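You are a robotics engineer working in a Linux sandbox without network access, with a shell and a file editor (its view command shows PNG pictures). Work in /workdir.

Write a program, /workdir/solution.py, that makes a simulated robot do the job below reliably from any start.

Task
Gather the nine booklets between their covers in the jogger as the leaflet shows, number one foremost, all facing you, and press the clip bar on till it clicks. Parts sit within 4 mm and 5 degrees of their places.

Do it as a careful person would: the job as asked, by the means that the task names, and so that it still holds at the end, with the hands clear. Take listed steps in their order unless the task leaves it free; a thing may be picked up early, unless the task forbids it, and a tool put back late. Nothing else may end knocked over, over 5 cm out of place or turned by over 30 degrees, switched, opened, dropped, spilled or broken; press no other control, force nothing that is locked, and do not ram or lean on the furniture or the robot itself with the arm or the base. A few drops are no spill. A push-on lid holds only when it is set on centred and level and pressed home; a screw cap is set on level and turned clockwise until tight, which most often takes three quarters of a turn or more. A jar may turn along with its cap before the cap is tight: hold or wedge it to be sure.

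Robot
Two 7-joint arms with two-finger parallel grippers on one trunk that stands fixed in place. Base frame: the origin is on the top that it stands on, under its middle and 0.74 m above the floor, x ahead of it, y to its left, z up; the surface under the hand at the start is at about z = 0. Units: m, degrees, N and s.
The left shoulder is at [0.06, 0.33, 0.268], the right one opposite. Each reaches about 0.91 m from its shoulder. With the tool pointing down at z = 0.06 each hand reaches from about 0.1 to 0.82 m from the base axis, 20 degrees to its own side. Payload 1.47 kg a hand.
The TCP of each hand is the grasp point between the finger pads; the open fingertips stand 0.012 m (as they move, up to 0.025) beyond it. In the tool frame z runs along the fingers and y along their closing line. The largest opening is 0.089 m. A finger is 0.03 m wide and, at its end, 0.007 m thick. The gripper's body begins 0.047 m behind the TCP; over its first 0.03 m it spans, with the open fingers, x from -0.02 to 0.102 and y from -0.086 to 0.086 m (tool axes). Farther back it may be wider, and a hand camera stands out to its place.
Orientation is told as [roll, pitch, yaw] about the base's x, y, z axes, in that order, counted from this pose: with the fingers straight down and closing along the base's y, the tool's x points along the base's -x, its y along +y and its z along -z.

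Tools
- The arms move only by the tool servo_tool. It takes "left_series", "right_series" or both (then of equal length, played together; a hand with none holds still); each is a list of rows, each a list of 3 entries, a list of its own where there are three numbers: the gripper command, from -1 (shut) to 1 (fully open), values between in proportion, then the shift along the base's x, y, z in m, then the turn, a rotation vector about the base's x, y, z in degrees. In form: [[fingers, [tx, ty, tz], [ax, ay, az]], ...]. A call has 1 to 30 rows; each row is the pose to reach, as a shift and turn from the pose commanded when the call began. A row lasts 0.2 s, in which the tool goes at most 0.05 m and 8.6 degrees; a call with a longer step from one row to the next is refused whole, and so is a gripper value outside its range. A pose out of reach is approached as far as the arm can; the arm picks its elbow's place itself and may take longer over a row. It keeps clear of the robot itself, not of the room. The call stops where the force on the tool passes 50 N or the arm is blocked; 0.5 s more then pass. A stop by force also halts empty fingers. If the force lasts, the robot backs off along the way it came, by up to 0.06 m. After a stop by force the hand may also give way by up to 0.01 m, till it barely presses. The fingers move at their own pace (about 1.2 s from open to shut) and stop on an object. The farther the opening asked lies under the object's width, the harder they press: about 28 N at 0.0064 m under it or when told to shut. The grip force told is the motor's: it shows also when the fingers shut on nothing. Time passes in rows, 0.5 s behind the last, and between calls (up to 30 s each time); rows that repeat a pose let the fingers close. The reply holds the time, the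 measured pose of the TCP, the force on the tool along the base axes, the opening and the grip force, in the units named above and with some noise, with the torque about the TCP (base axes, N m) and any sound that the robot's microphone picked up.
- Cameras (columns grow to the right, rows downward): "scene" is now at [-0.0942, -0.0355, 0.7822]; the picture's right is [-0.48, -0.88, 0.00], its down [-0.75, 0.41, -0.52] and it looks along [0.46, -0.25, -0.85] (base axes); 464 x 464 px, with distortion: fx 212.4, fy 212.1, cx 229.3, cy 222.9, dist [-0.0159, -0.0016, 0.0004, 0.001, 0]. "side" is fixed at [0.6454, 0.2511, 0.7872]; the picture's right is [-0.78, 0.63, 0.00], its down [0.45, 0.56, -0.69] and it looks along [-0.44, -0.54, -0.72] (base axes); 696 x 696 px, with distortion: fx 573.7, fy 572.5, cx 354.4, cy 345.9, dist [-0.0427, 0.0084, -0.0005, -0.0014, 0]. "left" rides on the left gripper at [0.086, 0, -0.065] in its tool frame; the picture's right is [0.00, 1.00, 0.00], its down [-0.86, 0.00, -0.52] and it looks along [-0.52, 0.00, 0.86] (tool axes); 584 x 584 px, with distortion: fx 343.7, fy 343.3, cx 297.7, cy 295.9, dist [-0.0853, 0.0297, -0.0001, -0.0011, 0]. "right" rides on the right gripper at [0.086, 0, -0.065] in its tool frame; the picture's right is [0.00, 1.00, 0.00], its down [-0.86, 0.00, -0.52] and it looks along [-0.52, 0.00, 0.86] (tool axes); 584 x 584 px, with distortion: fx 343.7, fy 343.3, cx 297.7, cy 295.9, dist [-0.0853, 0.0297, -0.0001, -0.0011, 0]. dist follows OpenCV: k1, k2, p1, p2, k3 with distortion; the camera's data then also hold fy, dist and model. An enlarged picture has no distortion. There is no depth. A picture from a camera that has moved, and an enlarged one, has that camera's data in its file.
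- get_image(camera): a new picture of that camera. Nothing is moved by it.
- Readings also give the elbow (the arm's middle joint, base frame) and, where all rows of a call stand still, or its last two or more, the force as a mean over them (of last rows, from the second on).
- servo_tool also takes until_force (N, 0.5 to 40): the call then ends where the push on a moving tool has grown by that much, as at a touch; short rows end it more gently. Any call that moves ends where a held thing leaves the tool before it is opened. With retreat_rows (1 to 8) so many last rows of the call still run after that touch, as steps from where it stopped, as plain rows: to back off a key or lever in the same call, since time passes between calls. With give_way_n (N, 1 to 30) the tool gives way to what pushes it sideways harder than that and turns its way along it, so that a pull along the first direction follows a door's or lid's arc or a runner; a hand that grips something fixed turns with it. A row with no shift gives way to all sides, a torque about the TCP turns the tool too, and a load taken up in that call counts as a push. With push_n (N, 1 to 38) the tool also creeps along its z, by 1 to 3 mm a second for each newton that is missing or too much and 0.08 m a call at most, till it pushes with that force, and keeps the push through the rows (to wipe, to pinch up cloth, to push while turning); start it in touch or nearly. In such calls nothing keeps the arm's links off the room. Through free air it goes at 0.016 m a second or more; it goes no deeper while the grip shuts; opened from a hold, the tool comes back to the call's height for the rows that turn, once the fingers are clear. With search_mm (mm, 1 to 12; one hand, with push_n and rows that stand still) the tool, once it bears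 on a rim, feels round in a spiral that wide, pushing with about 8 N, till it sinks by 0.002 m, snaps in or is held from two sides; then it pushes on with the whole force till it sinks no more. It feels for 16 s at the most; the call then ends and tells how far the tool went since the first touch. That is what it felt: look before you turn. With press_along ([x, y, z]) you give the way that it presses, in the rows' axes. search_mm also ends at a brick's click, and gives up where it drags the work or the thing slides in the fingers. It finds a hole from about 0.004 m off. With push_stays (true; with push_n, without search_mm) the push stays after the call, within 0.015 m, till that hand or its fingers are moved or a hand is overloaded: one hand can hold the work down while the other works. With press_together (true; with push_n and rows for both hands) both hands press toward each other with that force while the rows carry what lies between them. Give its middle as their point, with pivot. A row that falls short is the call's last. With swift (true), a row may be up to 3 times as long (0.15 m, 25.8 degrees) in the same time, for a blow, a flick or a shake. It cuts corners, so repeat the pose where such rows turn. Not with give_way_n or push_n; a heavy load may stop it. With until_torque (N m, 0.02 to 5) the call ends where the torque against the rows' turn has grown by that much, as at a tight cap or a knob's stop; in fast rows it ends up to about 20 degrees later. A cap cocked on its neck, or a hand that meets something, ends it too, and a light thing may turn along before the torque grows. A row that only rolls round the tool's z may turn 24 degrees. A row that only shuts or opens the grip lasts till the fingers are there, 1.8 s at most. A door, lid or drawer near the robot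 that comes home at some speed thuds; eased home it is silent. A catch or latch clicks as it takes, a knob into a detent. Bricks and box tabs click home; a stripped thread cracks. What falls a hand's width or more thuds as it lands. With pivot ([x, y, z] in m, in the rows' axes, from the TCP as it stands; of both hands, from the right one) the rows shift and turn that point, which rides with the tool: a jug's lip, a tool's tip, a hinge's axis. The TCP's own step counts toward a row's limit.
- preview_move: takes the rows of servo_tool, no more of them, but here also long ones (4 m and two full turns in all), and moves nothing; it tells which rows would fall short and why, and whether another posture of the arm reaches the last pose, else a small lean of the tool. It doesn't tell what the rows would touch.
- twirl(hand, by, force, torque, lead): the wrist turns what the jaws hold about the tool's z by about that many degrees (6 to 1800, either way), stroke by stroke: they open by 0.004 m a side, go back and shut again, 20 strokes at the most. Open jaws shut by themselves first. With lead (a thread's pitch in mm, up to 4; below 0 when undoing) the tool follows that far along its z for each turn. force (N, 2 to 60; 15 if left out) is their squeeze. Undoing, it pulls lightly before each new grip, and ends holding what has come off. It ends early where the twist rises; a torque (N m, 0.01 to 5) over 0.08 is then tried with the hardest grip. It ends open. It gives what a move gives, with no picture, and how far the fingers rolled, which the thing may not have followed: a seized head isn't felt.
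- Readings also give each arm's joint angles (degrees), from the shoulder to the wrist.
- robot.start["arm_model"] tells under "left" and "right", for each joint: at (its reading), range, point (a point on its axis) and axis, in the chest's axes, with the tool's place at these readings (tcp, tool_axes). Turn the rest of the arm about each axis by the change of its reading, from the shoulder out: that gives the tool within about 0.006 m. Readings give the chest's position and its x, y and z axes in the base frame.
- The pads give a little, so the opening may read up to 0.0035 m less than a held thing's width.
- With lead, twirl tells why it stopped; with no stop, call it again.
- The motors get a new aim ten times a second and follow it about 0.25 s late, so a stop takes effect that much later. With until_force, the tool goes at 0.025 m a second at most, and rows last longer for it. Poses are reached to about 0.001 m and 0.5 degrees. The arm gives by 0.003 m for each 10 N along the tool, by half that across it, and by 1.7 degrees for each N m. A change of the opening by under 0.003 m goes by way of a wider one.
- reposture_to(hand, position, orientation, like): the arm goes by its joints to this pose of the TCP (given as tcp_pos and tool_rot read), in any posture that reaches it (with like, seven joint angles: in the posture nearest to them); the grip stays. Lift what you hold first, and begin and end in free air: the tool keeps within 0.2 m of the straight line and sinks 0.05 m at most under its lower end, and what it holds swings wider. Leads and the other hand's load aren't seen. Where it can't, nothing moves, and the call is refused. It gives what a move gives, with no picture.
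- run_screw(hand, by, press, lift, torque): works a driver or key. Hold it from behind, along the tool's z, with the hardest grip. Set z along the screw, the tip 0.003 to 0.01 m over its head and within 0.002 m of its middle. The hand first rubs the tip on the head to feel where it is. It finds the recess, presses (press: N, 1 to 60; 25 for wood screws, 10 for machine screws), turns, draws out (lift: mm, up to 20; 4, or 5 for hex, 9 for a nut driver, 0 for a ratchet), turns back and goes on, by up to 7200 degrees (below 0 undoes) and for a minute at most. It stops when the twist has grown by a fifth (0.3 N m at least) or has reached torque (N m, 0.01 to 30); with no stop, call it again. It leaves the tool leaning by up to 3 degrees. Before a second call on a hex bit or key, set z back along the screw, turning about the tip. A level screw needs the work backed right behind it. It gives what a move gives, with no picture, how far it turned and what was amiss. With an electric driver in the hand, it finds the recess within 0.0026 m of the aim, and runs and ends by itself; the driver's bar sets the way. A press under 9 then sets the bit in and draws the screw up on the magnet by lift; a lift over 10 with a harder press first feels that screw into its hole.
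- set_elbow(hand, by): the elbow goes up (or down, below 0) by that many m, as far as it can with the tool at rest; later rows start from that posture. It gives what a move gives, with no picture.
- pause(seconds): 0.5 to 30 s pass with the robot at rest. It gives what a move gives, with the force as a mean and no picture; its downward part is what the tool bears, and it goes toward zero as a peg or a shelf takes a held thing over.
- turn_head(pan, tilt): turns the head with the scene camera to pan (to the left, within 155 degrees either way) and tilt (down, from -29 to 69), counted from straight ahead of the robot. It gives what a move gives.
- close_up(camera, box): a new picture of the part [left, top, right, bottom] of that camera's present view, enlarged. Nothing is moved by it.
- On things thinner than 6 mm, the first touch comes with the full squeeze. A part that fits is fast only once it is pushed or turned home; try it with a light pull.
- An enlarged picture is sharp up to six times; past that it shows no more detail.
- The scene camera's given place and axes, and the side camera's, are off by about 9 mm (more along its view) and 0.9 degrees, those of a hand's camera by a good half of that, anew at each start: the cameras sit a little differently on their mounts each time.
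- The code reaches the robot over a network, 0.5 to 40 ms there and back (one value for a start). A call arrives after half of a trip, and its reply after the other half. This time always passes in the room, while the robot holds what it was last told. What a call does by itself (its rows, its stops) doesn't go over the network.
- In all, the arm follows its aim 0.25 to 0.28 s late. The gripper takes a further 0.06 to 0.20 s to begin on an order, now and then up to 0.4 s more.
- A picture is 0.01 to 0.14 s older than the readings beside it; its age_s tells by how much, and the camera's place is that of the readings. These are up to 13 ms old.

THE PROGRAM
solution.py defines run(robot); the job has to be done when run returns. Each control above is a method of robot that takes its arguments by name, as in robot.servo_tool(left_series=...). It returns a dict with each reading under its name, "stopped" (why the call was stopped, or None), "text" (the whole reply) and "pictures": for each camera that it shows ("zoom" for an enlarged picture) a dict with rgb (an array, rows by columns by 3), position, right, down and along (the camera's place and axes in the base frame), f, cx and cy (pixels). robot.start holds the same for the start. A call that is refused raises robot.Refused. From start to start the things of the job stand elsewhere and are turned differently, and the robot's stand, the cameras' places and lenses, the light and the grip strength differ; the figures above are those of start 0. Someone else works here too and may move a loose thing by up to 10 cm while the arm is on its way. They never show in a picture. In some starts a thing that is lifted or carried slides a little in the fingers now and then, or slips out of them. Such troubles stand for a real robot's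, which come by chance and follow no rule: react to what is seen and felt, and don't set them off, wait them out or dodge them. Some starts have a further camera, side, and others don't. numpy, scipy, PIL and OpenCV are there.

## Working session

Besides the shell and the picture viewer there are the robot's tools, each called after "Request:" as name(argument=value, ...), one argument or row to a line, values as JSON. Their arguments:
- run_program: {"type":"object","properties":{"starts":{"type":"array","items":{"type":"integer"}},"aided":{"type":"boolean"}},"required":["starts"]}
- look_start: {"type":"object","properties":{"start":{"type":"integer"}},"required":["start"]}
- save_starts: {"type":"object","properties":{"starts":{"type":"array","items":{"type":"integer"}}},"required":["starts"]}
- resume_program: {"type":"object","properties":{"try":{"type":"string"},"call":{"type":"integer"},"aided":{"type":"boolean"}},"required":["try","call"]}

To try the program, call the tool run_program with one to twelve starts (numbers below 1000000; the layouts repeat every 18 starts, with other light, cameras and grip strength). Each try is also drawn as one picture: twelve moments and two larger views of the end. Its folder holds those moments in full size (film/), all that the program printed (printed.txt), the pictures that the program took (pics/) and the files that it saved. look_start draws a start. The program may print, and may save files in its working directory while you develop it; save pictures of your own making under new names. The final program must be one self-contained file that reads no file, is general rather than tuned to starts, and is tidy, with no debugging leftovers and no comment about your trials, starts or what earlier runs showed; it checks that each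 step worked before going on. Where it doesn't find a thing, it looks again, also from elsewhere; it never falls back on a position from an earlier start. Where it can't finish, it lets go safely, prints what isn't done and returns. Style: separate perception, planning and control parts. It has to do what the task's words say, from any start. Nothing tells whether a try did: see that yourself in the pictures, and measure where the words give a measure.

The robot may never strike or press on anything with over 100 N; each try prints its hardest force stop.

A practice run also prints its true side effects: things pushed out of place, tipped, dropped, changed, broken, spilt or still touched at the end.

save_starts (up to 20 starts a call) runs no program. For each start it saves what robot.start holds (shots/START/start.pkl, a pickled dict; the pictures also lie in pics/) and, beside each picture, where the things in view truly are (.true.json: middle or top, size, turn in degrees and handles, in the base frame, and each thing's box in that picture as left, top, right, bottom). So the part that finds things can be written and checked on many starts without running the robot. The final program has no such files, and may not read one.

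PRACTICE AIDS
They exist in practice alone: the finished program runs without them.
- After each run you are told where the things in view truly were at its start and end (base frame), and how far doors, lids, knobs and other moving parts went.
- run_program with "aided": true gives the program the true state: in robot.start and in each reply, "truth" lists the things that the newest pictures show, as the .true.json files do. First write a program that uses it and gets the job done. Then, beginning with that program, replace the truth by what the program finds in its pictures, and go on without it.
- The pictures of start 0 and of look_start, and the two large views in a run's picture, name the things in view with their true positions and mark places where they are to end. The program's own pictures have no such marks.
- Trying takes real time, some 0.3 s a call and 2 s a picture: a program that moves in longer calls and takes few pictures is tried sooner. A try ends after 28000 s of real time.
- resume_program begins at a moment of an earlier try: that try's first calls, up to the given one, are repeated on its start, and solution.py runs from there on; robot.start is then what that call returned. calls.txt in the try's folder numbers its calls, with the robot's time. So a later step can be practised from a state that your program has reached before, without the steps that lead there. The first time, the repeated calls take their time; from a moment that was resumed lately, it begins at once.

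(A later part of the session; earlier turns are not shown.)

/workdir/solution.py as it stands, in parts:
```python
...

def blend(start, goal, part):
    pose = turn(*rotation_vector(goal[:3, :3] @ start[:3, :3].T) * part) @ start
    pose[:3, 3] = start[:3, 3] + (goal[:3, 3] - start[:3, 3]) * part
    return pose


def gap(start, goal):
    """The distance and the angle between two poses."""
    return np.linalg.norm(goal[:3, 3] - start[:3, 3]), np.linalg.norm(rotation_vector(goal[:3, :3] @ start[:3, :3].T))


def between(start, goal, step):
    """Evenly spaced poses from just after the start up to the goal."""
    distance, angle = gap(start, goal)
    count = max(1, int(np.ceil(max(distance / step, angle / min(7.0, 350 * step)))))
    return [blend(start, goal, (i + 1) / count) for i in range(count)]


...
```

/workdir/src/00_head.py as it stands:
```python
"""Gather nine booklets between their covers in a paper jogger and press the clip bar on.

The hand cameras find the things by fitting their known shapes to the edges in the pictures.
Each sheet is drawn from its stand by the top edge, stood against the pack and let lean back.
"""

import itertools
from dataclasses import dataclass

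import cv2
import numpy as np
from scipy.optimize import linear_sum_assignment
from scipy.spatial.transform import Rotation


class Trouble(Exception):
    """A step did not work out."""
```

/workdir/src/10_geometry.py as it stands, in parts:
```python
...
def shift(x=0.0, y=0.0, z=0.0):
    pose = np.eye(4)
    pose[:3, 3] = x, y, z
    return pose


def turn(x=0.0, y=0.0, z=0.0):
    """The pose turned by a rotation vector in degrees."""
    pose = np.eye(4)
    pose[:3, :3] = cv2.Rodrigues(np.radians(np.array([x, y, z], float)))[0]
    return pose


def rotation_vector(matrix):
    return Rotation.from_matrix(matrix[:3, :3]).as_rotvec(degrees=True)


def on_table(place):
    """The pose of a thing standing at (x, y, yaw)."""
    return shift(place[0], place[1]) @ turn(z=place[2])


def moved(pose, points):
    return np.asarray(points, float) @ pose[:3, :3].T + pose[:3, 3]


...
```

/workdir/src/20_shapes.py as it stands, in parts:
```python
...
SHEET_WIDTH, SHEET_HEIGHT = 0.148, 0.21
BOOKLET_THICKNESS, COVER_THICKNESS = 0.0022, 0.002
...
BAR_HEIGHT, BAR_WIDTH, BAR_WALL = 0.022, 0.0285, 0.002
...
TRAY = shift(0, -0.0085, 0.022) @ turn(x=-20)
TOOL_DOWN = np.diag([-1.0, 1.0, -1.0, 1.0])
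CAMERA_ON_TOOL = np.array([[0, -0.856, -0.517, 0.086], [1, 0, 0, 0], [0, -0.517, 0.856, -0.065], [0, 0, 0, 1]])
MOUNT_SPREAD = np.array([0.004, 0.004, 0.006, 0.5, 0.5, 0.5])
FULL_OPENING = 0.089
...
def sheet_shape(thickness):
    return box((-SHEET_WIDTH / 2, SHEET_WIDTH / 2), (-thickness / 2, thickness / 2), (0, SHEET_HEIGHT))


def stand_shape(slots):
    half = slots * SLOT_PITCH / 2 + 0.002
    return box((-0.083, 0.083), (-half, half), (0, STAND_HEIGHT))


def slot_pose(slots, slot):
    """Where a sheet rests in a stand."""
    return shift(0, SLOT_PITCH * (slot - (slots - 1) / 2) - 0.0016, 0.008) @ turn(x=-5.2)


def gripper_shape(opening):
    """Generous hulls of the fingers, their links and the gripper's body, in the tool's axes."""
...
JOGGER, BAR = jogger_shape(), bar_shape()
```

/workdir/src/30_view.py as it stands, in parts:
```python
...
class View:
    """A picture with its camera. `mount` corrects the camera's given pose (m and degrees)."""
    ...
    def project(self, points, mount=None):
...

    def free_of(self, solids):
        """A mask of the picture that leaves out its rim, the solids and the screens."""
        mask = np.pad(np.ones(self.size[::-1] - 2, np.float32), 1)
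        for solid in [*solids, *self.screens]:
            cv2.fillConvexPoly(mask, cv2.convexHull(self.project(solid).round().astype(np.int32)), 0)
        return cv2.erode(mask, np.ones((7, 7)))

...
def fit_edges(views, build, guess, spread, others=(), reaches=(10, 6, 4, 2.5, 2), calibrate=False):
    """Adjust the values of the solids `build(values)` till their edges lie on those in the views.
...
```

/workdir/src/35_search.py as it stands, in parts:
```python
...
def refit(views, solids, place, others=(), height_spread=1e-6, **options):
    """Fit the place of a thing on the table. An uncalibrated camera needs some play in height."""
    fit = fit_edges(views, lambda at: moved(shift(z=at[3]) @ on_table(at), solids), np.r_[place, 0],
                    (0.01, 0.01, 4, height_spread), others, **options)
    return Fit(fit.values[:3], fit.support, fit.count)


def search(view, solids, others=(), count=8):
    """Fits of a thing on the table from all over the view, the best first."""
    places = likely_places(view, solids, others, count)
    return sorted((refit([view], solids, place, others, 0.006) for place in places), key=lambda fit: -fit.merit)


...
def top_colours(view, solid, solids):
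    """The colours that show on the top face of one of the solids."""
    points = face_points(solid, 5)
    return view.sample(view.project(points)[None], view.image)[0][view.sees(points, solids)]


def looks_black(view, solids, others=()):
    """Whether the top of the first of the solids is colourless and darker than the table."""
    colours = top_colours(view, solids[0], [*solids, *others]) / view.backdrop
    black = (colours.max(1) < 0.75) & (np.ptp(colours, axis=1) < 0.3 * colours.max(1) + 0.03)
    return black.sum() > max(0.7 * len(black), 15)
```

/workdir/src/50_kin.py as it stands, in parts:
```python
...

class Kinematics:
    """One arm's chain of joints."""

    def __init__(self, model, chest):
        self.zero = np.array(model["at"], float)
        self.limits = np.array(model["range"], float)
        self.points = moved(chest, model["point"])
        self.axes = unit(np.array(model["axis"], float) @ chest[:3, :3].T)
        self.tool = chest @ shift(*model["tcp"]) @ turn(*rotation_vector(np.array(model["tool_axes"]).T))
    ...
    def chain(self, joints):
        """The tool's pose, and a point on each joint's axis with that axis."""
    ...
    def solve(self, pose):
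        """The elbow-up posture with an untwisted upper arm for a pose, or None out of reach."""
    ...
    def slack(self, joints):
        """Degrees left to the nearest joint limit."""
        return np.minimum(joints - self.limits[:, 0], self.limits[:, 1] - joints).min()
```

```bash
cd /workdir && sed -i 's/others, 0.006) for place/others, 0.015) for place/' src/35_search.py && sed -i 's/MOUNT_SPREAD = np.array(\[0.004, 0.004, 0.006, 0.5, 0.5, 0.5\])/MOUNT_SPREAD = np.array([0.005, 0.005, 0.01, 0.6, 0.6, 0.6])/' src/20_shapes.py
cat > src/25_scene.py <<'E'
@dataclass(frozen=True)
class Sheet:
    """A booklet or a cover, with the colour of its edges."""
    name: str
    colour: tuple
    thickness: float = BOOKLET_THICKNESS

    @property
    def shape(self):
        return sheet_shape(self.thickness)


# The order in which the leaflet stands them in the jogger.
SHEETS = [
    Sheet("back cover", (0.72, 0.72, 0.75), COVER_THICKNESS),
    Sheet("booklet 9", (0.62, 0.42, 0.30)),
    Sheet("booklet 8", (1.15, 0.70, 0.85)),
    Sheet("booklet 7", (0.62, 0.42, 0.90)),
    Sheet("booklet 6", (0.30, 0.45, 0.80)),
    Sheet("booklet 5", (0.25, 0.70, 0.72)),
    Sheet("booklet 4", (0.35, 0.68, 0.38)),
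    Sheet("booklet 3", (1.26, 1.08, 0.35)),
    Sheet("booklet 2", (1.25, 0.68, 0.30)),
    Sheet("booklet 1", (0.90, 0.27, 0.25)),
    Sheet("front cover", (1.30, 1.25, 1.08), COVER_THICKNESS),
]


class Stand:
    """A slotted stand with the sheets that are still in it, from the front to the back."""

    def __init__(self, slots, place=(0, 0, 0)):
        self.slots, self.place = slots, np.array(place, float)
        self.rests = [slot_pose(slots, slot) for slot in range(slots)]
        self.sheets = [None] * slots

    @property
    def shape(self):
        return np.array([stand_shape(self.slots), *(moved(rest, sheet_shape(BOOKLET_THICKNESS)) for rest in self.rests)])

    @property
    def solids(self):
        return moved(on_table(self.place), self.shape)

    def pose_of(self, sheet):
        return on_table(self.place) @ self.rests[self.sheets.index(sheet)]

    def remove(self, sheet):
        index = self.sheets.index(sheet)
        del self.rests[index], self.sheets[index]


class Jogger:
    """The jogger with the pack gathered so far."""

    def __init__(self, place):
        self.place, self.pack = place, []

    @property
    def tray(self):
        return on_table(self.place) @ TRAY

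    @property
    def depth(self):
        return sum(sheet.thickness for sheet in self.pack)

    @property
    def solids(self):
        pack = [moved(self.tray @ shift(y=-self.depth / 2), sheet_shape(self.depth))] if self.pack else []
        return np.array([*moved(on_table(self.place), JOGGER), *pack])

    def seat_of(self, sheet):
        """Where the next sheet is to lie."""
        return self.tray @ shift(y=-self.depth - sheet.thickness / 2)

    @property
    def bar_seat(self):
        return self.tray @ shift(0, -self.depth / 2, SHEET_HEIGHT + BAR_WALL - BAR_HEIGHT)


E
cat > src/40_find.py <<'E'
def find_black(view, solids, others=(), support=0.55):
    """The best fit of a thing whose first solid is black, or None."""
    for fit in search(view, solids, others):
        if fit.support > support and looks_black(view, moved(on_table(fit.values), solids), others):
            return fit
    return None


def find_stand(view, stands, others):
    """The one of the stands that matches best anywhere in the view, with its fit."""
    fits = [(stand, search(view, stand.shape, others)[0]) for stand in stands]
    return max(fits, key=lambda pair: pair[1].merit)


def edge_colours(view, stand):
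    """The colour of each sheet's top edge."""
    solids = stand.solids
    cores = [moved(on_table(stand.place) @ rest, sheet_shape(0.0008) + (0, 0, 1e-4)) for rest in stand.rests]
    colours = [top_colours(view, core, solids) for core in cores]
    if min(len(colour) for colour in colours) < 20:
        raise Trouble("a sheet's edge is out of sight")
    return [np.median(colour, axis=0) for colour in colours]


def name_colours(colours):
    """Tell which sheet has which edge colour, whatever the brightness and cast of the picture."""
    def features(values):
        logs = np.log(np.array(values) / np.mean(values, axis=0) + 0.15)
        return logs - 0.5 * logs.mean(1, keepdims=True)

    misfit = np.linalg.norm(features(colours)[:, None] - features([sheet.colour for sheet in SHEETS]), axis=2)
    rows, columns = linear_sum_assignment(misfit ** 2)
    note("colours", np.round(np.array(colours)[np.argsort(columns)]).astype(int).tolist(), misfit[rows, columns].round(2), columns)
    if misfit[rows, columns].max() > 0.6:
        raise Trouble("the booklets' colours are unclear")
    return [SHEETS[column] for column in columns]


def fit_pose(views, solids, pose, spread, others=(), reaches=(10, 6, 4, 2.5, 2)):
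    """Fit a thing near an expected pose; the spread is in its own axes. Gives the pose and the fit."""
    def posed(at):
        return pose @ shift(*at[:3]) @ turn(*at[3:])

    solids = np.reshape(solids, (-1, 8, 3))
    fit = fit_edges(views, lambda at: moved(posed(at), solids), np.zeros(6), spread, others, reaches)
    return posed(fit.values), fit


E
cat > src/55_plan.py <<'E'
def ease(kinematics, poses):
    """How comfortably the arm takes the poses one after another; below zero it cannot."""
    scores, last = [], None
    for pose in poses:
        joints = kinematics.solve(pose)
        if joints is None or (last is not None and abs(joints[6] - last[6]) > 120):
            return -1.0
        camera = (pose @ CAMERA_ON_TOOL)[:3, 3] - kinematics.shoulder
        scores += [kinematics.slack(joints) - 5, joints[3] - 28, 400 * (np.linalg.norm(camera[:2]) - 0.125)]
        last = joints
    return min(scores)


def viewpoints(kinematics, target, distance, heading, slant):
    """Reachable tool poses that look at a target, those nearest to the heading first.

    The target shows a little above the picture's middle, clear of the fingers.
    """
    aside = 21.0
    sight = CAMERA_ON_TOOL[:3, 3] + distance * turn(y=-aside)[:3, 2]
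    for change in sorted(range(-165, 181, 15), key=abs):
        pose = shift(*target) @ turn(z=heading + change) @ turn(y=aside - slant) @ TOOL_DOWN @ shift(*-sight)
        if pose[2, 3] > SAFE_HEIGHT and ease(kinematics, [pose]) > 10:
            yield pose


def outward(kinematics, target):
    """The heading from the shoulder to a target."""
    return np.degrees(np.arctan2(target[1] - kinematics.shoulder[1], target[0] - kinematics.shoulder[0]))


def lifted(kinematics, pose, grip):
    """The tool's pose with a sheet drawn clear of everything, tipped sideways if reach asks for it."""
    for tip in (0, 10, -10, 20, -20, 30, -30, 40, -40):
        tool = pose @ grip @ turn(y=tip)
        lowest = moved(tool @ np.linalg.inv(grip), sheet_shape(BOOKLET_THICKNESS))[:, 2].min()
        tool = shift(z=CARRY_HEIGHT - lowest) @ tool
        if ease(kinematics, [pose @ grip, tool]) > 5:
            return tool
    return None


def before_seat(seat, ahead, above, tilt=RELEASE_TILT):
    """A sheet's pose on its way to its seat, with the top tilted away from the pack."""
    return seat @ shift(0, -ahead, above) @ turn(x=tilt)


def sheet_grips(kinematics, pose, seat):
    """Tool poses in a sheet's axes with which it can be drawn out and stood on its seat, the best first."""
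    ranked = []
    for tilt, flip in itertools.product((0, 20, -20), (0, 180)):
        grip = shift(z=SHEET_HEIGHT - GRIP_DEPTH) @ turn(z=flip) @ TOOL_DOWN @ turn(y=tilt)
        taking = [pose @ shift(z=HOVER) @ grip, pose @ grip]
        putting = [before_seat(seat, *ENTRY) @ grip, before_seat(seat, 0, 0) @ grip]
        score = min(ease(kinematics, taking), ease(kinematics, putting))
        if score > 0 and lifted(kinematics, pose, grip) is not None:
            swing = abs(kinematics.solve(taking[1])[6] - kinematics.solve(putting[0])[6])
            ranked.append((abs(tilt) * 5 + swing / 20 - min(score, 25), grip))
    return [grip for _, grip in sorted(ranked, key=lambda pair: pair[0])]


def bar_grips(kinematics, pose, seat):
    """Pairs of a tool pose in the bar's axes and a seat for the bar that the arm reaches, the best first."""
    ranked = []
    for tilt, flip, reverse in itertools.product((0, 10, -10, 20, -20), (0, 180), (0, 180)):
        grip = shift(z=BAR_GRIP_HEIGHT) @ turn(z=flip) @ TOOL_DOWN @ turn(y=tilt)
        end = seat @ turn(z=reverse)
        taking = [shift(z=height) @ pose @ grip for height in (SAFE_HEIGHT, 0.15, 0)]
        putting = [end @ shift(z=0.08) @ grip, end @ grip]
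        wrist = moved(pose @ grip, (0, 0, -0.25)) - kinematics.shoulder
        score = min(ease(kinematics, taking), ease(kinematics, putting))
        if score > 0:
            cramped = 1000 * max(0.0, 0.25 - np.linalg.norm(wrist[:2]))
            ranked.append((cramped + abs(tilt) / 2 + reverse / 10 - min(score, 15), grip, end))
    return [entry[1:] for entry in sorted(ranked, key=lambda entry: entry[0])]


E
python3 - <<'E'
s=open('/workdir/src/50_kin.py').read()
s=s.replace('''class Kinematics:''','''SAFE_HEIGHT = 0.3       # of the empty hand, over everything on the table
CARRY_HEIGHT = 0.255    # of a carried sheet's lowest corner
HOVER = 0.07            # over a grip, where the last look is taken
GRIP_DEPTH = 0.006      # of the TCP under a sheet's top edge
BAR_GRIP_HEIGHT = 0.033
RELEASE_TILT = 12.0     # leaves room for a finger between the sheet and the pack
ENTRY = (0.045, 0.235, 20.0)


class Kinematics:''')
open('/workdir/src/50_kin.py','w').write(s)
s=open('/workdir/src/60_arm.py').read()
a=s.index('def blend(')
open('/workdir/src/10_geometry.py','a').write(s[a:])
E
cat > src/60_arm.py <<'E'
# --------------------------------------------------------------------------------------
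# Control: one arm with its hand and camera
# --------------------------------------------------------------------------------------

class Arm:
    """Moves one hand and keeps its latest readings. A move that goes amiss raises Trouble."""

    def __init__(self, robot, side):
        self.robot, self.side = robot, side
        chest = shift(*robot.start["chest position"])
        chest[:3, :3] = np.array(robot.start["chest axes"]).T
        self.kinematics = Kinematics(robot.start["arm_model"][side], chest)
        self.mount = np.zeros(6)
        self._read(robot.start)
        self.aim = self.pose
        self.opening = FULL_OPENING

    def _read(self, reply):
        self.pose = shift(*reply[self.side + "_tcp_pos"])
        rotation = Rotation.from_euler("xyz", reply[self.side + "_tool_rot"], degrees=True)
        self.pose[:3, :3] = rotation.as_matrix() @ TOOL_DOWN[:3, :3]
        self.joints = np.array(reply[self.side + "_joint angles"], float)
        self.force = np.array(reply[self.side + "_force"], float)
        self.width = reply[self.side + "_width"]
        self.text = reply.get("text", "")
        return reply.get("stopped") or ""

    def _rows(self, poses):
        fingers = float(np.clip(2 * self.opening / FULL_OPENING - 1, -1, 1))
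        rows = [[fingers, (pose[:3, 3] - self.aim[:3, 3]).tolist(),
                 rotation_vector(pose[:3, :3] @ self.aim[:3, :3].T).tolist()] for pose in poses]
        return {self.side + "_series": rows}

    def _servo(self, poses, **options):
        stopped = self._read(self.robot.servo_tool(**self._rows(poses), **options))
        if "as much as was asked" in stopped:
            way = [pose for a, b in zip([self.aim] + poses, poses) for pose in between(a, b, 0.0002)]
            self.aim = min(way, key=lambda pose: np.linalg.norm(pose[:3, 3] - self.pose[:3, 3]))
            return True
        self._arrive(poses[-1], stopped)
        return False

    def _arrive(self, goal, stopped):
        distance, angle = gap(self.pose, goal)
        if stopped or distance > 0.008 or angle > 4:
            self.aim = self.pose
            raise Trouble(stopped.split(";")[0] or "the hand fell short")
        self.aim = goal

    def move(self, *goals, step=0.035, rest=2, **options):
        """Go through the goals in straight lines, easing into the last. Tells whether a touch ended it."""
        poses = [self.aim]
        for goal in goals:
            poses += between(poses[-1], goal, step)
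        poses = poses[1:-1] + [blend(poses[-2], poses[-1], part) for part in (0.6, 0.9)] + [goals[-1]] * (1 + rest)
        return any(self._servo(poses[first:first + 30], **options) for first in range(0, len(poses), 30))

    def can_move(self, *goals):
        return self.robot.preview_move(**self._rows(goals))["text"].startswith("every row is in reach")

    def travel(self, goal, joints=None):
        """Go by the joints to a pose in free air."""
        joints = self.kinematics.solve(goal) if joints is None else joints
        if joints is None:
            raise Trouble("a pose is out of reach")
        angles = Rotation.from_matrix(goal[:3, :3] @ TOOL_DOWN[:3, :3]).as_euler("xyz", degrees=True)
        try:
            reply = self.robot.reposture_to(hand=self.side, position=goal[:3, 3].tolist(),
                                            orientation=angles.tolist(), like=joints.tolist())
        except self.robot.Refused as refusal:
            raise OutOfReach(str(refusal)) from refusal
        self._arrive(goal, self._read(reply))

    def rise(self, height):
        if self.aim[2, 3] < height - 0.002:
            self.move(shift(z=height - self.aim[2, 3]) @ self.aim, rest=0)

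    def set_fingers(self, opening):
        self.opening = opening
        self._servo([self.aim] * 3)

    def look(self, solids=None):
        """A view through the hand's camera, enlarged to show just the solids if they are given."""
        camera = self.pose @ CAMERA_ON_TOOL, self.mount, moved(self.pose, gripper_shape(self.width))
        if solids is None:
            return View(self.robot.get_image(camera=self.side)["pictures"][self.side], *camera)
        frame = View(self.robot.start["pictures"][self.side], *camera).frame(solids)
        return View(self.robot.close_up(camera=self.side, box=frame)["pictures"]["zoom"], *camera)


E
cat >> src/00_head.py <<'E'
class OutOfReach(Trouble):
    """The arm has no way to a pose and has not moved."""


E
python3 - <<'E'
s=open('/workdir/src/30_view.py').read()
s=s.replace('''    def free_of(self, solids):''','''    def frame(self, solids, margin=18):
        """A square part of the picture round the solids, as left, top, right, bottom."""
        pixels = np.clip(self.project(np.reshape(solids, (-1, 3))), 0, self.size)
        side = int(np.clip(np.ptp(pixels, axis=0).max() + 2 * margin, 110, self.size.min() - 2))
        corner = np.clip((pixels.min(0) + pixels.max(0) - side) / 2, 0, self.size - 1 - side).astype(int)
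        return [*corner.tolist(), *(corner + side).tolist()]

    def free_of(self, solids):''')
open('/workdir/src/30_view.py','w').write(s)
E
cat > src/70_job.py <<'E'
# --------------------------------------------------------------------------------------
# Control: the job
# --------------------------------------------------------------------------------------

SHEET_OPENING, BAR_OPENING = 0.016, 0.055
TUCKED = np.array([0, -25, 0, 125, 0, 60, 0], float)


class Job:
    def __init__(self, robot):
        self.arms = [Arm(robot, "left"), Arm(robot, "right")]
        self.arm = self.jogger = None
        self.stands = []

    def solids(self, but=None):
        return np.concatenate([thing.solids for thing in [self.jogger, *self.stands] if thing is not but])

    def go_and_see(self, target, distance, turned=180.0, slant=0.0):
        kinematics = self.arm.kinematics
        for more in (0, 15, -15):
            for pose in viewpoints(kinematics, target, distance, outward(kinematics, target) + turned, slant + more):
                try:
                    self.arm.rise(SAFE_HEIGHT)
                    self.arm.travel(pose)
                except OutOfReach:
                    continue
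                self.arm.move(pose, rest=0)
                return
        raise Trouble("there is no viewpoint in reach")

    def find_jogger(self):
        sightings = []
        for arm in sorted(self.arms, key=lambda arm: arm.pose[1, 3] / arm.kinematics.shoulder[1]):
            lookout = shift(0.40, 0.92 * arm.kinematics.shoulder[1], 0.5) @ turn(z=180) @ turn(y=22) @ TOOL_DOWN
            high = shift(z=0.42 - arm.pose[2, 3]) @ arm.pose
            way = lookout[:3, 3] - high[:3, 3]
            arm.move(shift(*way * min(1.0, 0.12 / np.linalg.norm(way))) @ high, rest=0)
            arm.travel(lookout)
        for arm in self.arms:
            fit = find_black(arm.look(), JOGGER)
            if fit:
                sightings.append(fit)
        if not sightings:
            raise Trouble("the jogger is nowhere to be seen")
        self.jogger = Jogger(max(sightings, key=lambda fit: fit.merit).values)
        self.arm, idle = sorted(self.arms, key=lambda arm: abs(arm.kinematics.shoulder[1] - self.jogger.place[1]))
        idle.travel(idle.kinematics.chain(TUCKED)[0], TUCKED)

    def measure_jogger(self):
        views = []
        for distance, turned, slant in ((0.3, 270, 18), (0.3, 90, 18), (0.33, 0, 21), (0.42, 180, 5)):
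            self.go_and_see((*self.jogger.place[:2], 0.09), distance, turned, slant)
            views.append(self.arm.look(self.jogger.solids))
        fit = refit(views, JOGGER, self.jogger.place, reaches=(28, 18, 12, 8, 5, 3, 2, 2), calibrate=True)
        note("jogger", fit, self.arm.mount)
        if fit.support < 0.55:
            raise Trouble("the jogger could not be measured")
        self.jogger.place = fit.values

    def find_stands(self):
        missing, colours = [Stand(5), Stand(6)], []
        self.go_and_see((*self.jogger.place[:2], 0.0), 0.64)
        overview = self.arm.look()
        while missing:
            _, fit = find_stand(overview, missing, self.solids())
            note("stand?", fit)
            self.go_and_see((*fit.values[:2], 0.2), 0.3)
            stand, fit = find_stand(self.arm.look(), missing, self.solids())
            note("stand", stand.slots, fit)
            stand.place = fit.values
            view = self.arm.look(stand.solids)
            fit = refit([view], stand.shape, stand.place, self.solids())
            note("stand!", fit)
            stand.place = fit.values
            colours += edge_colours(view, stand)
            missing.remove(stand)
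            self.stands.append(stand)
        names = iter(name_colours(colours))
        for stand in self.stands:
            stand.sheets = [next(names) for _ in stand.rests]

    def fetch(self, sheet):
        arm, kinematics = self.arm, self.arm.kinematics
        stand = next(stand for stand in self.stands if sheet in stand.sheets)
        grip = sheet_grips(kinematics, stand.pose_of(sheet), self.jogger.seat_of(sheet))[0]
        arm.opening = SHEET_OPENING
        arm.travel(stand.pose_of(sheet) @ shift(z=0.1) @ grip)
        arm.move(stand.pose_of(sheet) @ shift(z=HOVER) @ grip)
        if abs(arm.width - SHEET_OPENING) > 0.003:
            arm.set_fingers(SHEET_OPENING)
        fit = refit([arm.look()], stand.shape, stand.place, self.solids(but=stand))
        note(sheet.name, "hover", fit)
        if fit.support < 0.55:
            raise Trouble("the stand is not where it was")
        stand.place = fit.values
        pose = stand.pose_of(sheet)
        arm.move(pose @ shift(z=0.04) @ grip, rest=0)
        if arm.move(pose @ grip, step=0.005, rest=1, until_force=5):
            raise Trouble("the fingers met something")
        arm.set_fingers(0)
        if not 0.0007 < arm.width < 0.0036:
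            raise Trouble("the fingers did not get one sheet")
        arm.look(moved(pose, sheet.shape)[[1, 3, 5, 7] if grip[0, 0] > 0 else [0, 2, 4, 6]])
        arm.move(pose @ shift(z=0.035) @ grip, shift(z=0.03) @ pose @ shift(z=0.035) @ grip,
                 lifted(kinematics, pose @ shift(z=0.035), grip), rest=0)
        return stand, grip

    def deliver(self, sheet, grip):
        arm, seat = self.arm, self.jogger.seat_of(sheet)
        arm.travel(before_seat(seat, *ENTRY) @ grip)
        arm.move(before_seat(seat, 0.018, 0.105) @ grip, rest=1)
        arm.look(moved(arm.pose @ np.linalg.inv(grip), sheet.shape)[[1, 3, 5, 7] if grip[0, 0] > 0 else [0, 2, 4, 6]])
        arm.move(before_seat(seat, 0.012, 0.025) @ grip, before_seat(seat, 0, 0.015) @ grip, step=0.015)
        arm.move(before_seat(seat, -0.001, 0.004) @ grip, before_seat(seat, -0.001, -0.003) @ grip, step=0.0015, until_force=4)
        note("touch", (np.linalg.inv(seat) @ arm.pose @ np.linalg.inv(grip))[:3, 3])
        arm.set_fingers(SHEET_OPENING)
        arm.move(before_seat(seat, 0, 0.018, 7) @ grip, before_seat(seat, 0, 0.038, 7) @ grip, step=0.005, rest=0)
        arm.move(before_seat(seat, 0, 0.09, 7) @ grip, rest=1)
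        self.jogger.pack.append(sheet)
        arm.look()

    def gather(self, sheet):
        for _ in range(4):
            try:
                stand, grip = self.fetch(sheet)
                self.deliver(sheet, grip)
                stand.remove(sheet)
                return
            except Trouble as trouble:
                print(f"{sheet.name}: {trouble}")
                self.arm.look()
                self.arm.set_fingers(SHEET_OPENING)
                stand = next(stand for stand in self.stands if sheet in stand.sheets)
                self.go_and_see((*stand.place[:2], 0.2), 0.33)
                _, fit = find_stand(self.arm.look(), [stand], self.solids(but=stand))
                note("again", fit)
                stand.place = fit.values
        raise Trouble(f"{sheet.name} could not be gathered")

    def clip(self):
        arm, kinematics = self.arm, self.arm.kinematics
        arm.opening = FULL_OPENING
        self.go_and_see((self.jogger.place[0] - 0.08, self.jogger.place[1], 0.0), 0.6)
        fit = find_black(arm.look(), BAR, self.solids())
        note("bar", fit)
        arm.opening = BAR_OPENING
        for grip, seat in bar_grips(kinematics, on_table(fit.values), self.jogger.bar_seat):
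            try:
                arm.travel(shift(z=SAFE_HEIGHT) @ on_table(fit.values) @ grip)
            except OutOfReach:
                continue
            if arm.can_move(on_table(fit.values) @ grip):
                break
        note("grip", rotation_vector(grip @ TOOL_DOWN))
        arm.move(shift(z=HOVER) @ on_table(fit.values) @ grip)
        fit = refit([arm.look()], BAR, fit.values, self.solids(), reaches=(16, 10, 6, 4, 2.5, 2))
        note("bar!", fit)
        if fit.support < 0.5:
            raise Trouble("the bar is not where it was")
        arm.move(shift(z=0.025) @ on_table(fit.values) @ grip, rest=0)
        arm.move(on_table(fit.values) @ grip, step=0.005, until_force=5)
        arm.set_fingers(0)
        arm.look()
        arm.rise(SAFE_HEIGHT + 0.02)
        arm.travel(seat @ shift(z=0.09) @ grip)
        arm.move(seat @ shift(z=0.035) @ grip, step=0.015, rest=3)
        arm.look()
        for force in (5, 12, 20):
            arm.move(seat @ shift(z=-0.008) @ grip, step=0.0015, until_force=force)
            note(force, (np.linalg.inv(seat @ grip) @ arm.pose)[:3, 3], "snap" in arm.text)
        arm.set_fingers(BAR_OPENING)
        arm.move(seat @ shift(z=0.1) @ grip)
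        arm.look()


def run(robot):
    job = Job(robot)
    job.find_jogger()
    job.measure_jogger()
    job.find_stands()
    for sheet in SHEETS:
        job.gather(sheet)
    try:
        job.clip()
    except Trouble as trouble:
        print("bar:", trouble)
        job.clip()
    job.go_and_see((*job.jogger.place[:2], 0.1), 0.4)
    job.arm.look()
E
cat > dev/trace.py <<'E'


class _Trace:
    def __init__(s, robot):
        s._r = robot; s.start = robot.start; s.Refused = robot.Refused; s.n = 0; s.f = open('trace.txt', 'w'); s.last = None
    def __getattr__(s, name):
        fn = getattr(s._r, name)
        def call(**kw):
            s.n += 1
            h = kw.get('hand') or ('left' if 'left_series' in kw else 'right' if 'right_series' in kw else None)
            opt = {k: (np.round(v, 3).tolist() if isinstance(v, list) else v) for k, v in kw.items() if not k.endswith('series') and k not in ('hand', 'position', 'orientation', 'like')}
            try: o = fn(**kw)
            except s.Refused as e:
                print(s.n, name, h, 'REFUSED', e, {k: np.round(v, 3).tolist() for k, v in kw.items() if k in ('position', 'orientation', 'like')}, file=s.f, flush=True); raise
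            s.last = o
            note = [l for l in o['text'].split('\n') if not l.startswith(('left_', 'right_', 'chest', 'clock', 'head', 'taken', 'truth')) and 'joints allow' not in l and 'of its own' not in l]
            if 'clock' in o and h:
                print(s.n, name[:5], h[0], o['clock'], opt or '', *[str(o[h + '_' + k]).replace(' ', '') for k in ('tcp_pos', 'tool_rot', 'force', 'torque', 'width', 'finger_force')], str([round(a) for a in o[h + '_joint angles']]).replace(' ', ''), 'STOP' if o['stopped'] else '', [n[:160].split('; the comm')[0].replace('the force on the tool changed by as much as was asked', 'touch') for n in note] or '', file=s.f, flush=True)
            else: print(s.n, name, opt, [n[:200] for n in note] if name == 'preview_move' else '', file=s.f, flush=True)
            return o
        return call


_run = run
def run(robot):
    import builtins, pickle
    t = _Trace(robot)
    def pr(*a, **k):
        builtins.print(*a, **k)
        if 'file' not in k: builtins.print('#!', *a, file=t.f, flush=True)
    globals()['print'] = pr
    globals()['note'] = lambda *a: builtins.print('#', *a, file=t.f, flush=True)
    np.set_printoptions(precision=4, suppress=True, linewidth=200)
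    looks = []; look = Arm.look
    def logged(self, *a, **k):
        v = look(self, *a, **k)
        p = {k: x for k, x in next(iter(t.last['pictures'].values())).items() if k != 'rgb'}
        looks.append(dict(n=t.n, side=self.side, pose=self.pose.copy(), width=self.width, mount=self.mount.copy(), pic=p, truth=t.last.get('truth')))
        pickle.dump(looks, open('looks.pkl', 'wb'))
        return v
    Arm.look = logged
    _run(t)
E
cat > build.sh <<'E'
#!/bin/sh
cd /workdir; cat src/*.py "$@" dev/trace.py > solution.py; python3 -m py_compile solution.py && python3 -m pyflakes solution.py 2>/dev/null | grep -v "'note'"; rm -rf __pycache__; wc -l solution.py
E
chmod +x build.sh; ./build.sh
```

```text
1020 solution.py
```

Request:
run_program(
  starts=[0,14],
  aided=true,
)

```text
start 0: the program crashed; ended at 427 s after 249 calls; force stops 0; side effects: none; picture: runs/011_start0/film.png
truly, at the start (base frame, m): paper jogger middle [0.378, -0.243, 0.082], turned -86.0 degrees; back cover middle [0.265, -0.48, 0.113], turned -92.0 degrees; cells booklet middle [0.395, -0.015, 0.113], turned -89.0 degrees; tissues booklet middle [0.229, -0.478, 0.113], turned -92.0 degrees; computing booklet middle [0.467, -0.014, 0.113], turned -89.0 degrees; statistics booklet middle [0.157, -0.475, 0.113], turned -92.0 degrees; rainfall booklet middle [0.337, -0.483, 0.113], turned -92.0 degrees; chemistry booklet middle [0.323, -0.017, 0.113], turned -89.0 degrees; banking booklet middle [0.301, -0.482, 0.113], turned -92.0 degrees; biology booklet middle [0.431, -0.015, 0.113], turned -89.0 degrees; plants booklet middle [0.193, -0.477, 0.113], turned -92.0 degrees; front cover middle [0.36, -0.016, 0.113], turned -89.0 degrees; clip bar middle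 [0.182, -0.136, 0.011], turned -63.0 degrees; short slotted stand middle [0.387, -0.016, 0.024], turned -89.0 degrees; leaflet middle [0.6, -0.102, 0.133], turned -89.0 degrees; long slotted stand middle [0.239, -0.479, 0.024], turned -92.0 degrees
truly, at the end (base frame, m): paper jogger middle [0.378, -0.243, 0.082], turned -86.0 degrees; back cover middle [0.403, -0.241, 0.121], turned -86.0 degrees; cells booklet middle [0.402, -0.241, 0.122], turned -86.0 degrees; tissues booklet middle [0.4, -0.241, 0.122], turned -86.0 degrees; computing booklet middle [0.397, -0.241, 0.123], turned -86.0 degrees; statistics booklet middle [0.395, -0.241, 0.124], turned -86.0 degrees; rainfall booklet middle [0.393, -0.241, 0.125], turned -86.0 degrees; chemistry booklet middle [0.391, -0.242, 0.125], turned -86.0 degrees; banking booklet middle [0.389, -0.242, 0.126], turned -86.0 degrees; biology booklet middle [0.387, -0.242, 0.127], turned -86.0 degrees; plants booklet middle [0.385, -0.242, 0.128], turned -86.0 degrees; front cover middle [0.383, -0.242, 0.128], turned -86.0 degrees; clip bar middle [0.426, -0.239, 0.215], turned 94.0 degrees; leaflet middle [0.6, -0.102, 0.133], turned -89.0 degrees; short slotted stand middle [0.387, -0.016, 0.024], turned -89.0 degrees; long slotted stand middle [0.239, -0.479, 0.024], turned -92.0 degrees
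l
bar: the hand fell short
Traceback (most recent call last):
  File "solution.py", line 973, in run
    job.clip()
    ~~~~~~~~^^
  File "solution.py", line 958, in clip
    arm.move(seat @ shift(z=-0.008) @ grip, step=0.0015, until_force=force)
    ~~~~~~~~^^^^^^^^^^^^^^^^^^^^^^^^^^^^^^^^^^^^^^^^^^^^^^^^^^^^^^^^^^^^^^^
  File "solution.py", line 755, in move
    return any(self._servo(poses[first:first + 30], **options) for first in range(0, len(poses), 30))
  File "solution.py", line 755, in <genexpr>
    return any(self._servo(poses[first:first + 30], **options) for first in range(0, len(poses), 30))
               ~~~~~~~~~~~^^^^^^^^^^^^^^^^^^^^^^^^^^^^^^^^^^^^
  File "solution.py", line 739, in _servo
    self._arrive(poses[-1], stopped)
    ~~~~~~~~~~~~^^^^^^^^^^^^^^^^^^^^
  File "solution.py", line 746, in _arrive
    raise Trouble(stopped.split(";")[0] or "the hand fell short")
<run_path>.Trouble: the hand fell short

During handling of the above exception, another exception occurred:

Traceback (most recent call last):
  File "solution.py", line 1020, in run
    _run(t)
    ~~~~^^^
  File "solution.py", line 976, in run
    job.clip()
    ~~~~~~~~^^
  File "solution.py", line 932, in clip
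    self.go_and_see((self.jogger.place[0] - 0.08, self.jogger.place[1], 0.0), 0.6)
    ~~~~~~~~~~~~~~~^^^^^^^^^^^^^^^^^^^^^^^^^^^^^^^^^^^^^^^^^^^^^^^^^^^^^^^^^^^^^^^
  File "solution.py", line 812, in go_and_see
    self.arm.rise(SAFE_HEIGHT)
    ~~~~~~~~~~~~~^^^^^^^^^^^^^
  File "solution.py", line 775, in rise
    self.move(shift(z=height - self.aim[2, 3]) @ self.aim, rest=0)
    ~~~~~~~~~^^^^^^^^^^^^^^^^^^^^^^^^^^^^^^^^^^^^^^^^^^^^^^^^^^^^^
  File "solution.py", line 755, in move
    return any(self._servo(poses[first:first + 30], **options) for first in range(0, len(poses), 30))
  File "solution.py", line 755, in <genexpr>
    return any(self._servo(poses[first:first + 30], **options) for first in range(0, len(poses), 30))
               ~~~~~~~~~~~^^^^^^^^^^^^^^^^^^^^^^^^^^^^^^^^^^^^
  File "solution.py", line 739, in _servo
    self._arrive(poses[-1], stopped)
    ~~~~~~~~~~~~^^^^^^^^^^^^^^^^^^^^
  File "solution.py", line 746, in _arrive
    raise Trouble(stopped.split(";")[0] or "the hand fell short")
<run_path>.Trouble: the hand fell short

start 14: the program ran to its end; ended at 427 s after 241 calls; force stops 0; side effects: none; picture: runs/011_start14/film.png
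truly, at the start (base frame, m): paper jogger middle [0.316, 0.162, 0.082], turned -79.0 degrees; back cover middle [0.376, -0.148, 0.113], turned -121.0 degrees; cells booklet middle [0.3, 0.432, 0.113], turned -113.0 degrees; tissues booklet middle [0.345, -0.129, 0.113], turned -121.0 degrees; computing booklet middle [0.367, 0.405, 0.113], turned -113.0 degrees; statistics booklet middle [0.283, -0.091, 0.113], turned -121.0 degrees; rainfall booklet middle [0.437, -0.185, 0.113], turned -121.0 degrees; chemistry booklet middle [0.234, 0.46, 0.113], turned -113.0 degrees; banking booklet middle [0.406, -0.166, 0.113], turned -121.0 degrees; biology booklet middle [0.334, 0.419, 0.113], turned -113.0 degrees; plants booklet middle [0.314, -0.11, 0.113], turned -121.0 degrees; front cover middle [0.268, 0.446, 0.113], turned -113.0 degrees; clip bar middle [0.158, 0.121, 0.011], turned -92.0 degrees; leaflet middle [0.619, 0.091, 0.133], turned -87.0 degrees; long slotted stand middle [0.353, -0.134, 0.024], turned -121.0 degrees; short slotted stand middle [0.293, 0.435, 0.024], turned -113.0 degrees
truly, at the end (base frame, m): paper jogger middle [0.316, 0.162, 0.082], turned -79.0 degrees; back cover middle [0.342, 0.165, 0.121], turned -79.0 degrees; cells booklet middle [0.34, 0.165, 0.122], turned -79.0 degrees; tissues booklet middle [0.338, 0.164, 0.122], turned -79.0 degrees; computing booklet middle [0.336, 0.164, 0.123], turned -79.0 degrees; statistics booklet middle [0.334, 0.164, 0.124], turned -79.0 degrees; rainfall booklet middle [0.332, 0.163, 0.125], turned -79.0 degrees; chemistry booklet middle [0.33, 0.163, 0.125], turned -79.0 degrees; banking booklet middle [0.328, 0.162, 0.126], turned -79.0 degrees; biology booklet middle [0.326, 0.162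, 0.127], turned -79.0 degrees; plants booklet middle [0.324, 0.162, 0.128], turned -79.0 degrees; front cover middle [0.322, 0.162, 0.128], turned -79.0 degrees; clip bar middle [0.364, 0.169, 0.215], turned 101.0 degrees; long slotted stand middle [0.353, -0.134, 0.024], turned -121.0 degrees
```

```bash
cd /workdir; grep '^#' runs/011_start0/trace.txt | cut -c1-330 | sed 's/Fit(values=array//; s/support=\(0\...\)[0-9]*/\1/' ; tail -n 48 runs/011_start0/trace.txt | grep -v '^#' | cut -c1-260
```

```text
# jogger ([  0.377 ,  -0.243 , -86.2801]), 0.72, count=3417) [ 0.0075  0.0002  0.0012 -0.0628 -0.3842  0.4315]
# stand? ([  0.388 ,  -0.0152, -89.1128]), 0.82, count=467)
# stand 5 ([  0.3872,  -0.0153, -89.1566]), 0.82, count=482)
# stand! ([  0.3874,  -0.0155, -89.1116]), 0.61, count=713)
# stand? ([  0.2385,  -0.4776, -92.868 ]), 0.87, count=374)
# stand 6 ([  0.2388,  -0.4785, -92.5808]), 0.79, count=567)
# stand! ([  0.2391,  -0.4783, -92.591 ]), 0.68, count=815)
# colours [[72, 68, 59], [121, 85, 55], [201, 126, 127], [107, 71, 124], [51, 74, 112], [48, 110, 97], [69, 119, 62], [205, 170, 44], [227, 123, 46], [158, 51, 42], [225, 210, 167]] [0.1  0.07 0.16 0.06 0.03 0.01 0.12 0.06 0.41 0.06 0.1 ] [ 6 10  1  8  3  4  9  2  0  7  5]
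# back cover hover ([  0.2385,  -0.4792, -92.7117]), 0.76, count=976)
# touch [-0.001   0.0007  0.0001]
# booklet 9 hover ([  0.388 ,  -0.0161, -89.0494]), 0.81, count=800)
# touch [-0.      0.0006  0.0001]
# booklet 8 hover ([  0.2389,  -0.4797, -92.6584]), 0.80, count=866)
#! booklet 8: stopped in row 7 (right hand): the held thing left the tool
# again ([  0.2388,  -0.4789, -92.6188]), 0.80, count=439)
# booklet 8 hover ([  0.2391,  -0.4792, -92.6359]), 0.84, count=875)
# touch [-0.0001  0.0001  0.0042]
# booklet 7 hover ([  0.3875,  -0.0156, -89.1701]), 0.90, count=733)
# touch [ 0.0001  0.0008 -0.0002]
# booklet 6 hover ([  0.2397,  -0.4797, -92.6026]), 0.93, count=539)
# touch [-0.0004  0.0008  0.0003]
# booklet 5 hover ([  0.2395,  -0.479 , -92.6555]), 0.88, count=595)
# touch [-0.0008  0.0013  0.    ]
# booklet 4 hover ([  0.3872,  -0.0159, -89.1649]), 0.80, count=564)
# touch [-0.0004  0.0008  0.0003]
# booklet 3 hover ([  0.2395,  -0.4793, -92.587 ]), 0.78, count=492)
# touch [0.0003 0.0012 0.0006]
# booklet 2 hover ([  0.3879,  -0.0158, -89.1787]), 0.92, count=456)
# touch [ 0.0001  0.0013 -0.0003]
# booklet 1 hover ([  0.2395,  -0.4793, -92.6427]), 0.94, count=363)
# touch [-0.0006  0.0006  0.0007]
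# front cover hover ([  0.3888,  -0.0157, -89.175 ]), 0.75, count=344)
# touch [0.0007 0.0007 0.0004]
# bar ([  0.1804,  -0.1346, 117.2746]), 0.96, count=125)
# grip [ 0. 20.  0.]
# bar! ([  0.1818,  -0.1355, 117.4905]), 0.94, count=234)
# 5 [ 0.0016 -0.0001 -0.0038] True
# 12 [ 0.0016 -0.     -0.003 ] False
#! bar: the hand fell short
210 servo r 348.9  [0.3787,-0.243,0.2314] [8.1,-0.2,93.8] [-1.0,0.2,0.3] [-0.01,-0.01,-0.02] 0.0158 0.0 [14,-21,0,136,2,73,100]  
211 servo r 351.9  [0.4076,-0.2409,0.2631] [13.0,-0.3,93.9] [-0.5,0.1,-0.1] [-0.01,0.02,0.02] 0.0158 0.0 [14,-12,-1,122,2,83,98]  
212 servo r 353.4  [0.4263,-0.2401,0.3123] [13.0,-0.3,93.9] [-0.1,-1.1,-0.1] [-0.02,0.03,0.02] 0.0158 0.1 [13,-9,-1,111,2,91,98]  
213 get_image {'camera': 'right'} 
214 repos r 355.6  [0.3787,-0.0163,0.3106] [5.3,0.0,90.7] [0.2,0.2,-0.2] [-0.01,0.03,0.03] 0.0158 0.0 [38,-3,4,106,4,81,131]  
215 servo r 357.9  [0.3754,-0.0153,0.2814] [5.3,0.0,90.7] [-1.0,-0.7,-0.6] [0.02,0.01,-0.01] 0.0158 0.1 [38,-3,4,111,4,76,131]  
216 get_image {'camera': 'right'} 
217 servo r 359.1  [0.374,-0.0153,0.2512] [5.3,0.0,90.7] [-0.7,0.0,0.8] [-0.02,-0.03,-0.02] 0.0158 0.2 [38,-2,5,115,4,71,131]  
218 servo r 361.8 {'until_force': 5} [0.3697,-0.0153,0.2114] [5.3,0.0,90.7] [-0.4,-0.2,0.8] [0.01,0.0,-0.01] 0.0158 0.1 [38,-1,5,121,4,65,131]  
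219 servo r 363.6  [0.3701,-0.0163,0.211] [5.6,0.0,90.9] [-1.0,-0.5,0.9] [0.05,0.17,0.08] 0.0021 24.2 [38,-1,5,120,4,65,131]  
220 close_up {'camera': 'right', 'box': [213, 87, 323, 197]} 
221 servo r 366.1  [0.373,-0.0159,0.458] [5.3,0.0,90.7] [-0.9,0.0,-0.2] [0.01,-0.03,0.04] 0.0021 24.2 [37,3,6,74,3,107,134]  
222 repos r 368.2  [0.3858,-0.2421,0.47] [0.2,-0.2,93.7] [-0.7,0.2,-0.9] [0.02,0.0,0.01] 0.0021 24.2 [16,-20,-1,97,0,104,102]  
223 servo r 370.9  [0.3946,-0.2422,0.3362] [7.9,0.2,93.9] [0.2,-0.5,0.0] [-0.01,-0.01,0.0] 0.0021 23.9 [15,-19,-1,117,1,90,100]  
224 close_up {'camera': 'right', 'box': [212, 86, 322, 196]} 
225 servo r 373.9  [0.3806,-0.2425,0.2463] [7.9,0.2,93.9] [0.1,0.8,-0.7] [0.02,0.01,-0.06] 0.0021 24.4 [14,-21,0,133,1,75,100]  
226 servo r 377.4 {'until_force': 4} [0.3759,-0.243,0.232] [7.9,0.2,93.9] [0.8,-0.8,1.1] [0.04,-0.03,-0.05] 0.0021 23.6 [14,-21,0,136,2,73,100] STOP ['stopped in row 15 (right hand): touch']
227 servo r 378.7  [0.3755,-0.2432,0.2316] [7.9,0.2,93.9] [-0.4,0.2,0.2] [-0.02,-0.01,-0.02] 0.0159 0.1 [14,-21,0,136,2,73,100]  
228 servo r 381.8  [0.4046,-0.2415,0.2642] [12.7,0.0,93.9] [-0.1,-0.8,0.1] [-0.02,-0.01,0.01] 0.0159 0.1 [14,-13,0,123,2,83,99]  
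229 servo r 383.4  [0.4229,-0.24,0.3131] [12.7,0.0,93.9] [-0.1,-0.2,0.4] [-0.03,0.03,0.0] 0.0159 0.0 [13,-10,0,112,2,90,99]  
230 get_image {'camera': 'right'} 
231 repos r 389.2  [0.2436,-0.263,0.5086] [-0.3,20.9,-159.9] [-0.6,-0.7,-0.8] [0.01,-0.03,0.03] 0.0159 0.1 [6,-30,4,94,-174,-95,172]  
232 servo r 391.3  [0.2432,-0.2629,0.5085] [-0.1,21.1,-159.8] [-0.1,0.2,-0.1] [0.01,0.0,-0.01] 0.0882 0.0 [6,-30,5,94,-174,-95,172]  
233 get_image {'camera': 'right'} 
234 repos r 397.2  [0.1804,-0.1351,0.333] [-0.1,20.0,117.6] [0.1,0.1,0.6] [-0.01,0.01,-0.01] 0.0882 0.1 [69,-38,3,132,-12,100,133]  
235 preview_move {} ['every row is in reach']
236 servo r 400.0  [0.18,-0.135,0.1037] [-0.1,19.9,117.1] [-0.2,0.4,0.2] [-0.01,0.01,0.04] 0.0545 0.1 [67,-26,4,163,-15,58,143]  
237 get_image {'camera': 'right'} 
238 servo r 401.4  [0.1811,-0.1354,0.058] [0.0,20.1,117.5] [-0.3,0.0,0.2] [0.03,-0.05,0.0] 0.0545 0.1 [65,-17,5,165,-18,47,146]  
239 servo r 403.7 {'until_force': 5} [0.1814,-0.1357,0.0332] [0.0,20.1,117.5] [0.2,0.0,0.1] [0.01,-0.04,-0.02] 0.0545 0.1 [63,-11,6,166,-22,40,150]  
240 servo r 405.4  [0.1815,-0.1356,0.0332] [0.0,20.1,117.5] [0.1,0.6,0.5] [-0.03,0.01,0.02] 0.0279 28.2 [63,-11,6,166,-22,40,150]  
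241 get_image {'camera': 'right'} 
242 servo r 408.2  [0.1826,-0.1353,0.3195] [0.0,20.1,117.5] [-0.6,-1.1,-1.0] [-0.05,0.0,-0.03] 0.0279 28.0 [69,-38,3,135,-12,98,133]  
243 repos r 413.3  [0.4644,-0.2383,0.3209] [-21.1,18.8,-93.5] [-0.3,-1.0,-0.4] [0.04,0.0,-0.03] 0.0279 27.7 [5,3,-4,99,20,99,-90]  
244 servo r 415.6  [0.4457,-0.2383,0.2687] [-21.1,18.8,-93.3] [0.1,0.2,0.4] [-0.01,-0.01,0.03] 0.0279 27.8 [5,0,-3,111,19,90,-92]  
245 get_image {'camera': 'right'} 
246 servo r 421.0 {'until_force': 5} [0.4348,-0.239,0.2395] [-21.1,18.2,-93.0] [-1.5,-0.6,-1.5] [-0.13,0.04,0.04] 0.0279 28.0 [5,-1,-3,116,19,86,-93] STOP ['heard: snap', 'stopped in row 24 (right hand): touch']
247 servo r 423.2 {'until_force': 12} [0.4346,-0.2388,0.2388] [-21.1,18.9,-93.4] [-0.4,1.2,-0.2] [0.03,-0.09,0.06] 0.0279 28.0 [5,-1,-3,117,19,85,-94] STOP ['stopped in row 8 (right hand): touch']
248 servo r 426.1 {'until_force': 20} [0.4345,-0.2392,0.2385] [-21.0,19.2,-93.4] [2.0,1.6,18.7] [0.16,0.27,0.01] 0.0279 28.0 [5,-1,-3,117,20,85,-94]  
249 servo r 427.4  [0.4314,-0.2399,0.2897] [-21.0,18.8,-93.5] [0.1,0.5,0.2] [0.0,-0.02,0.01] 0.0886 0.0 [5,-4,-3,111,19,93,-91]  
```

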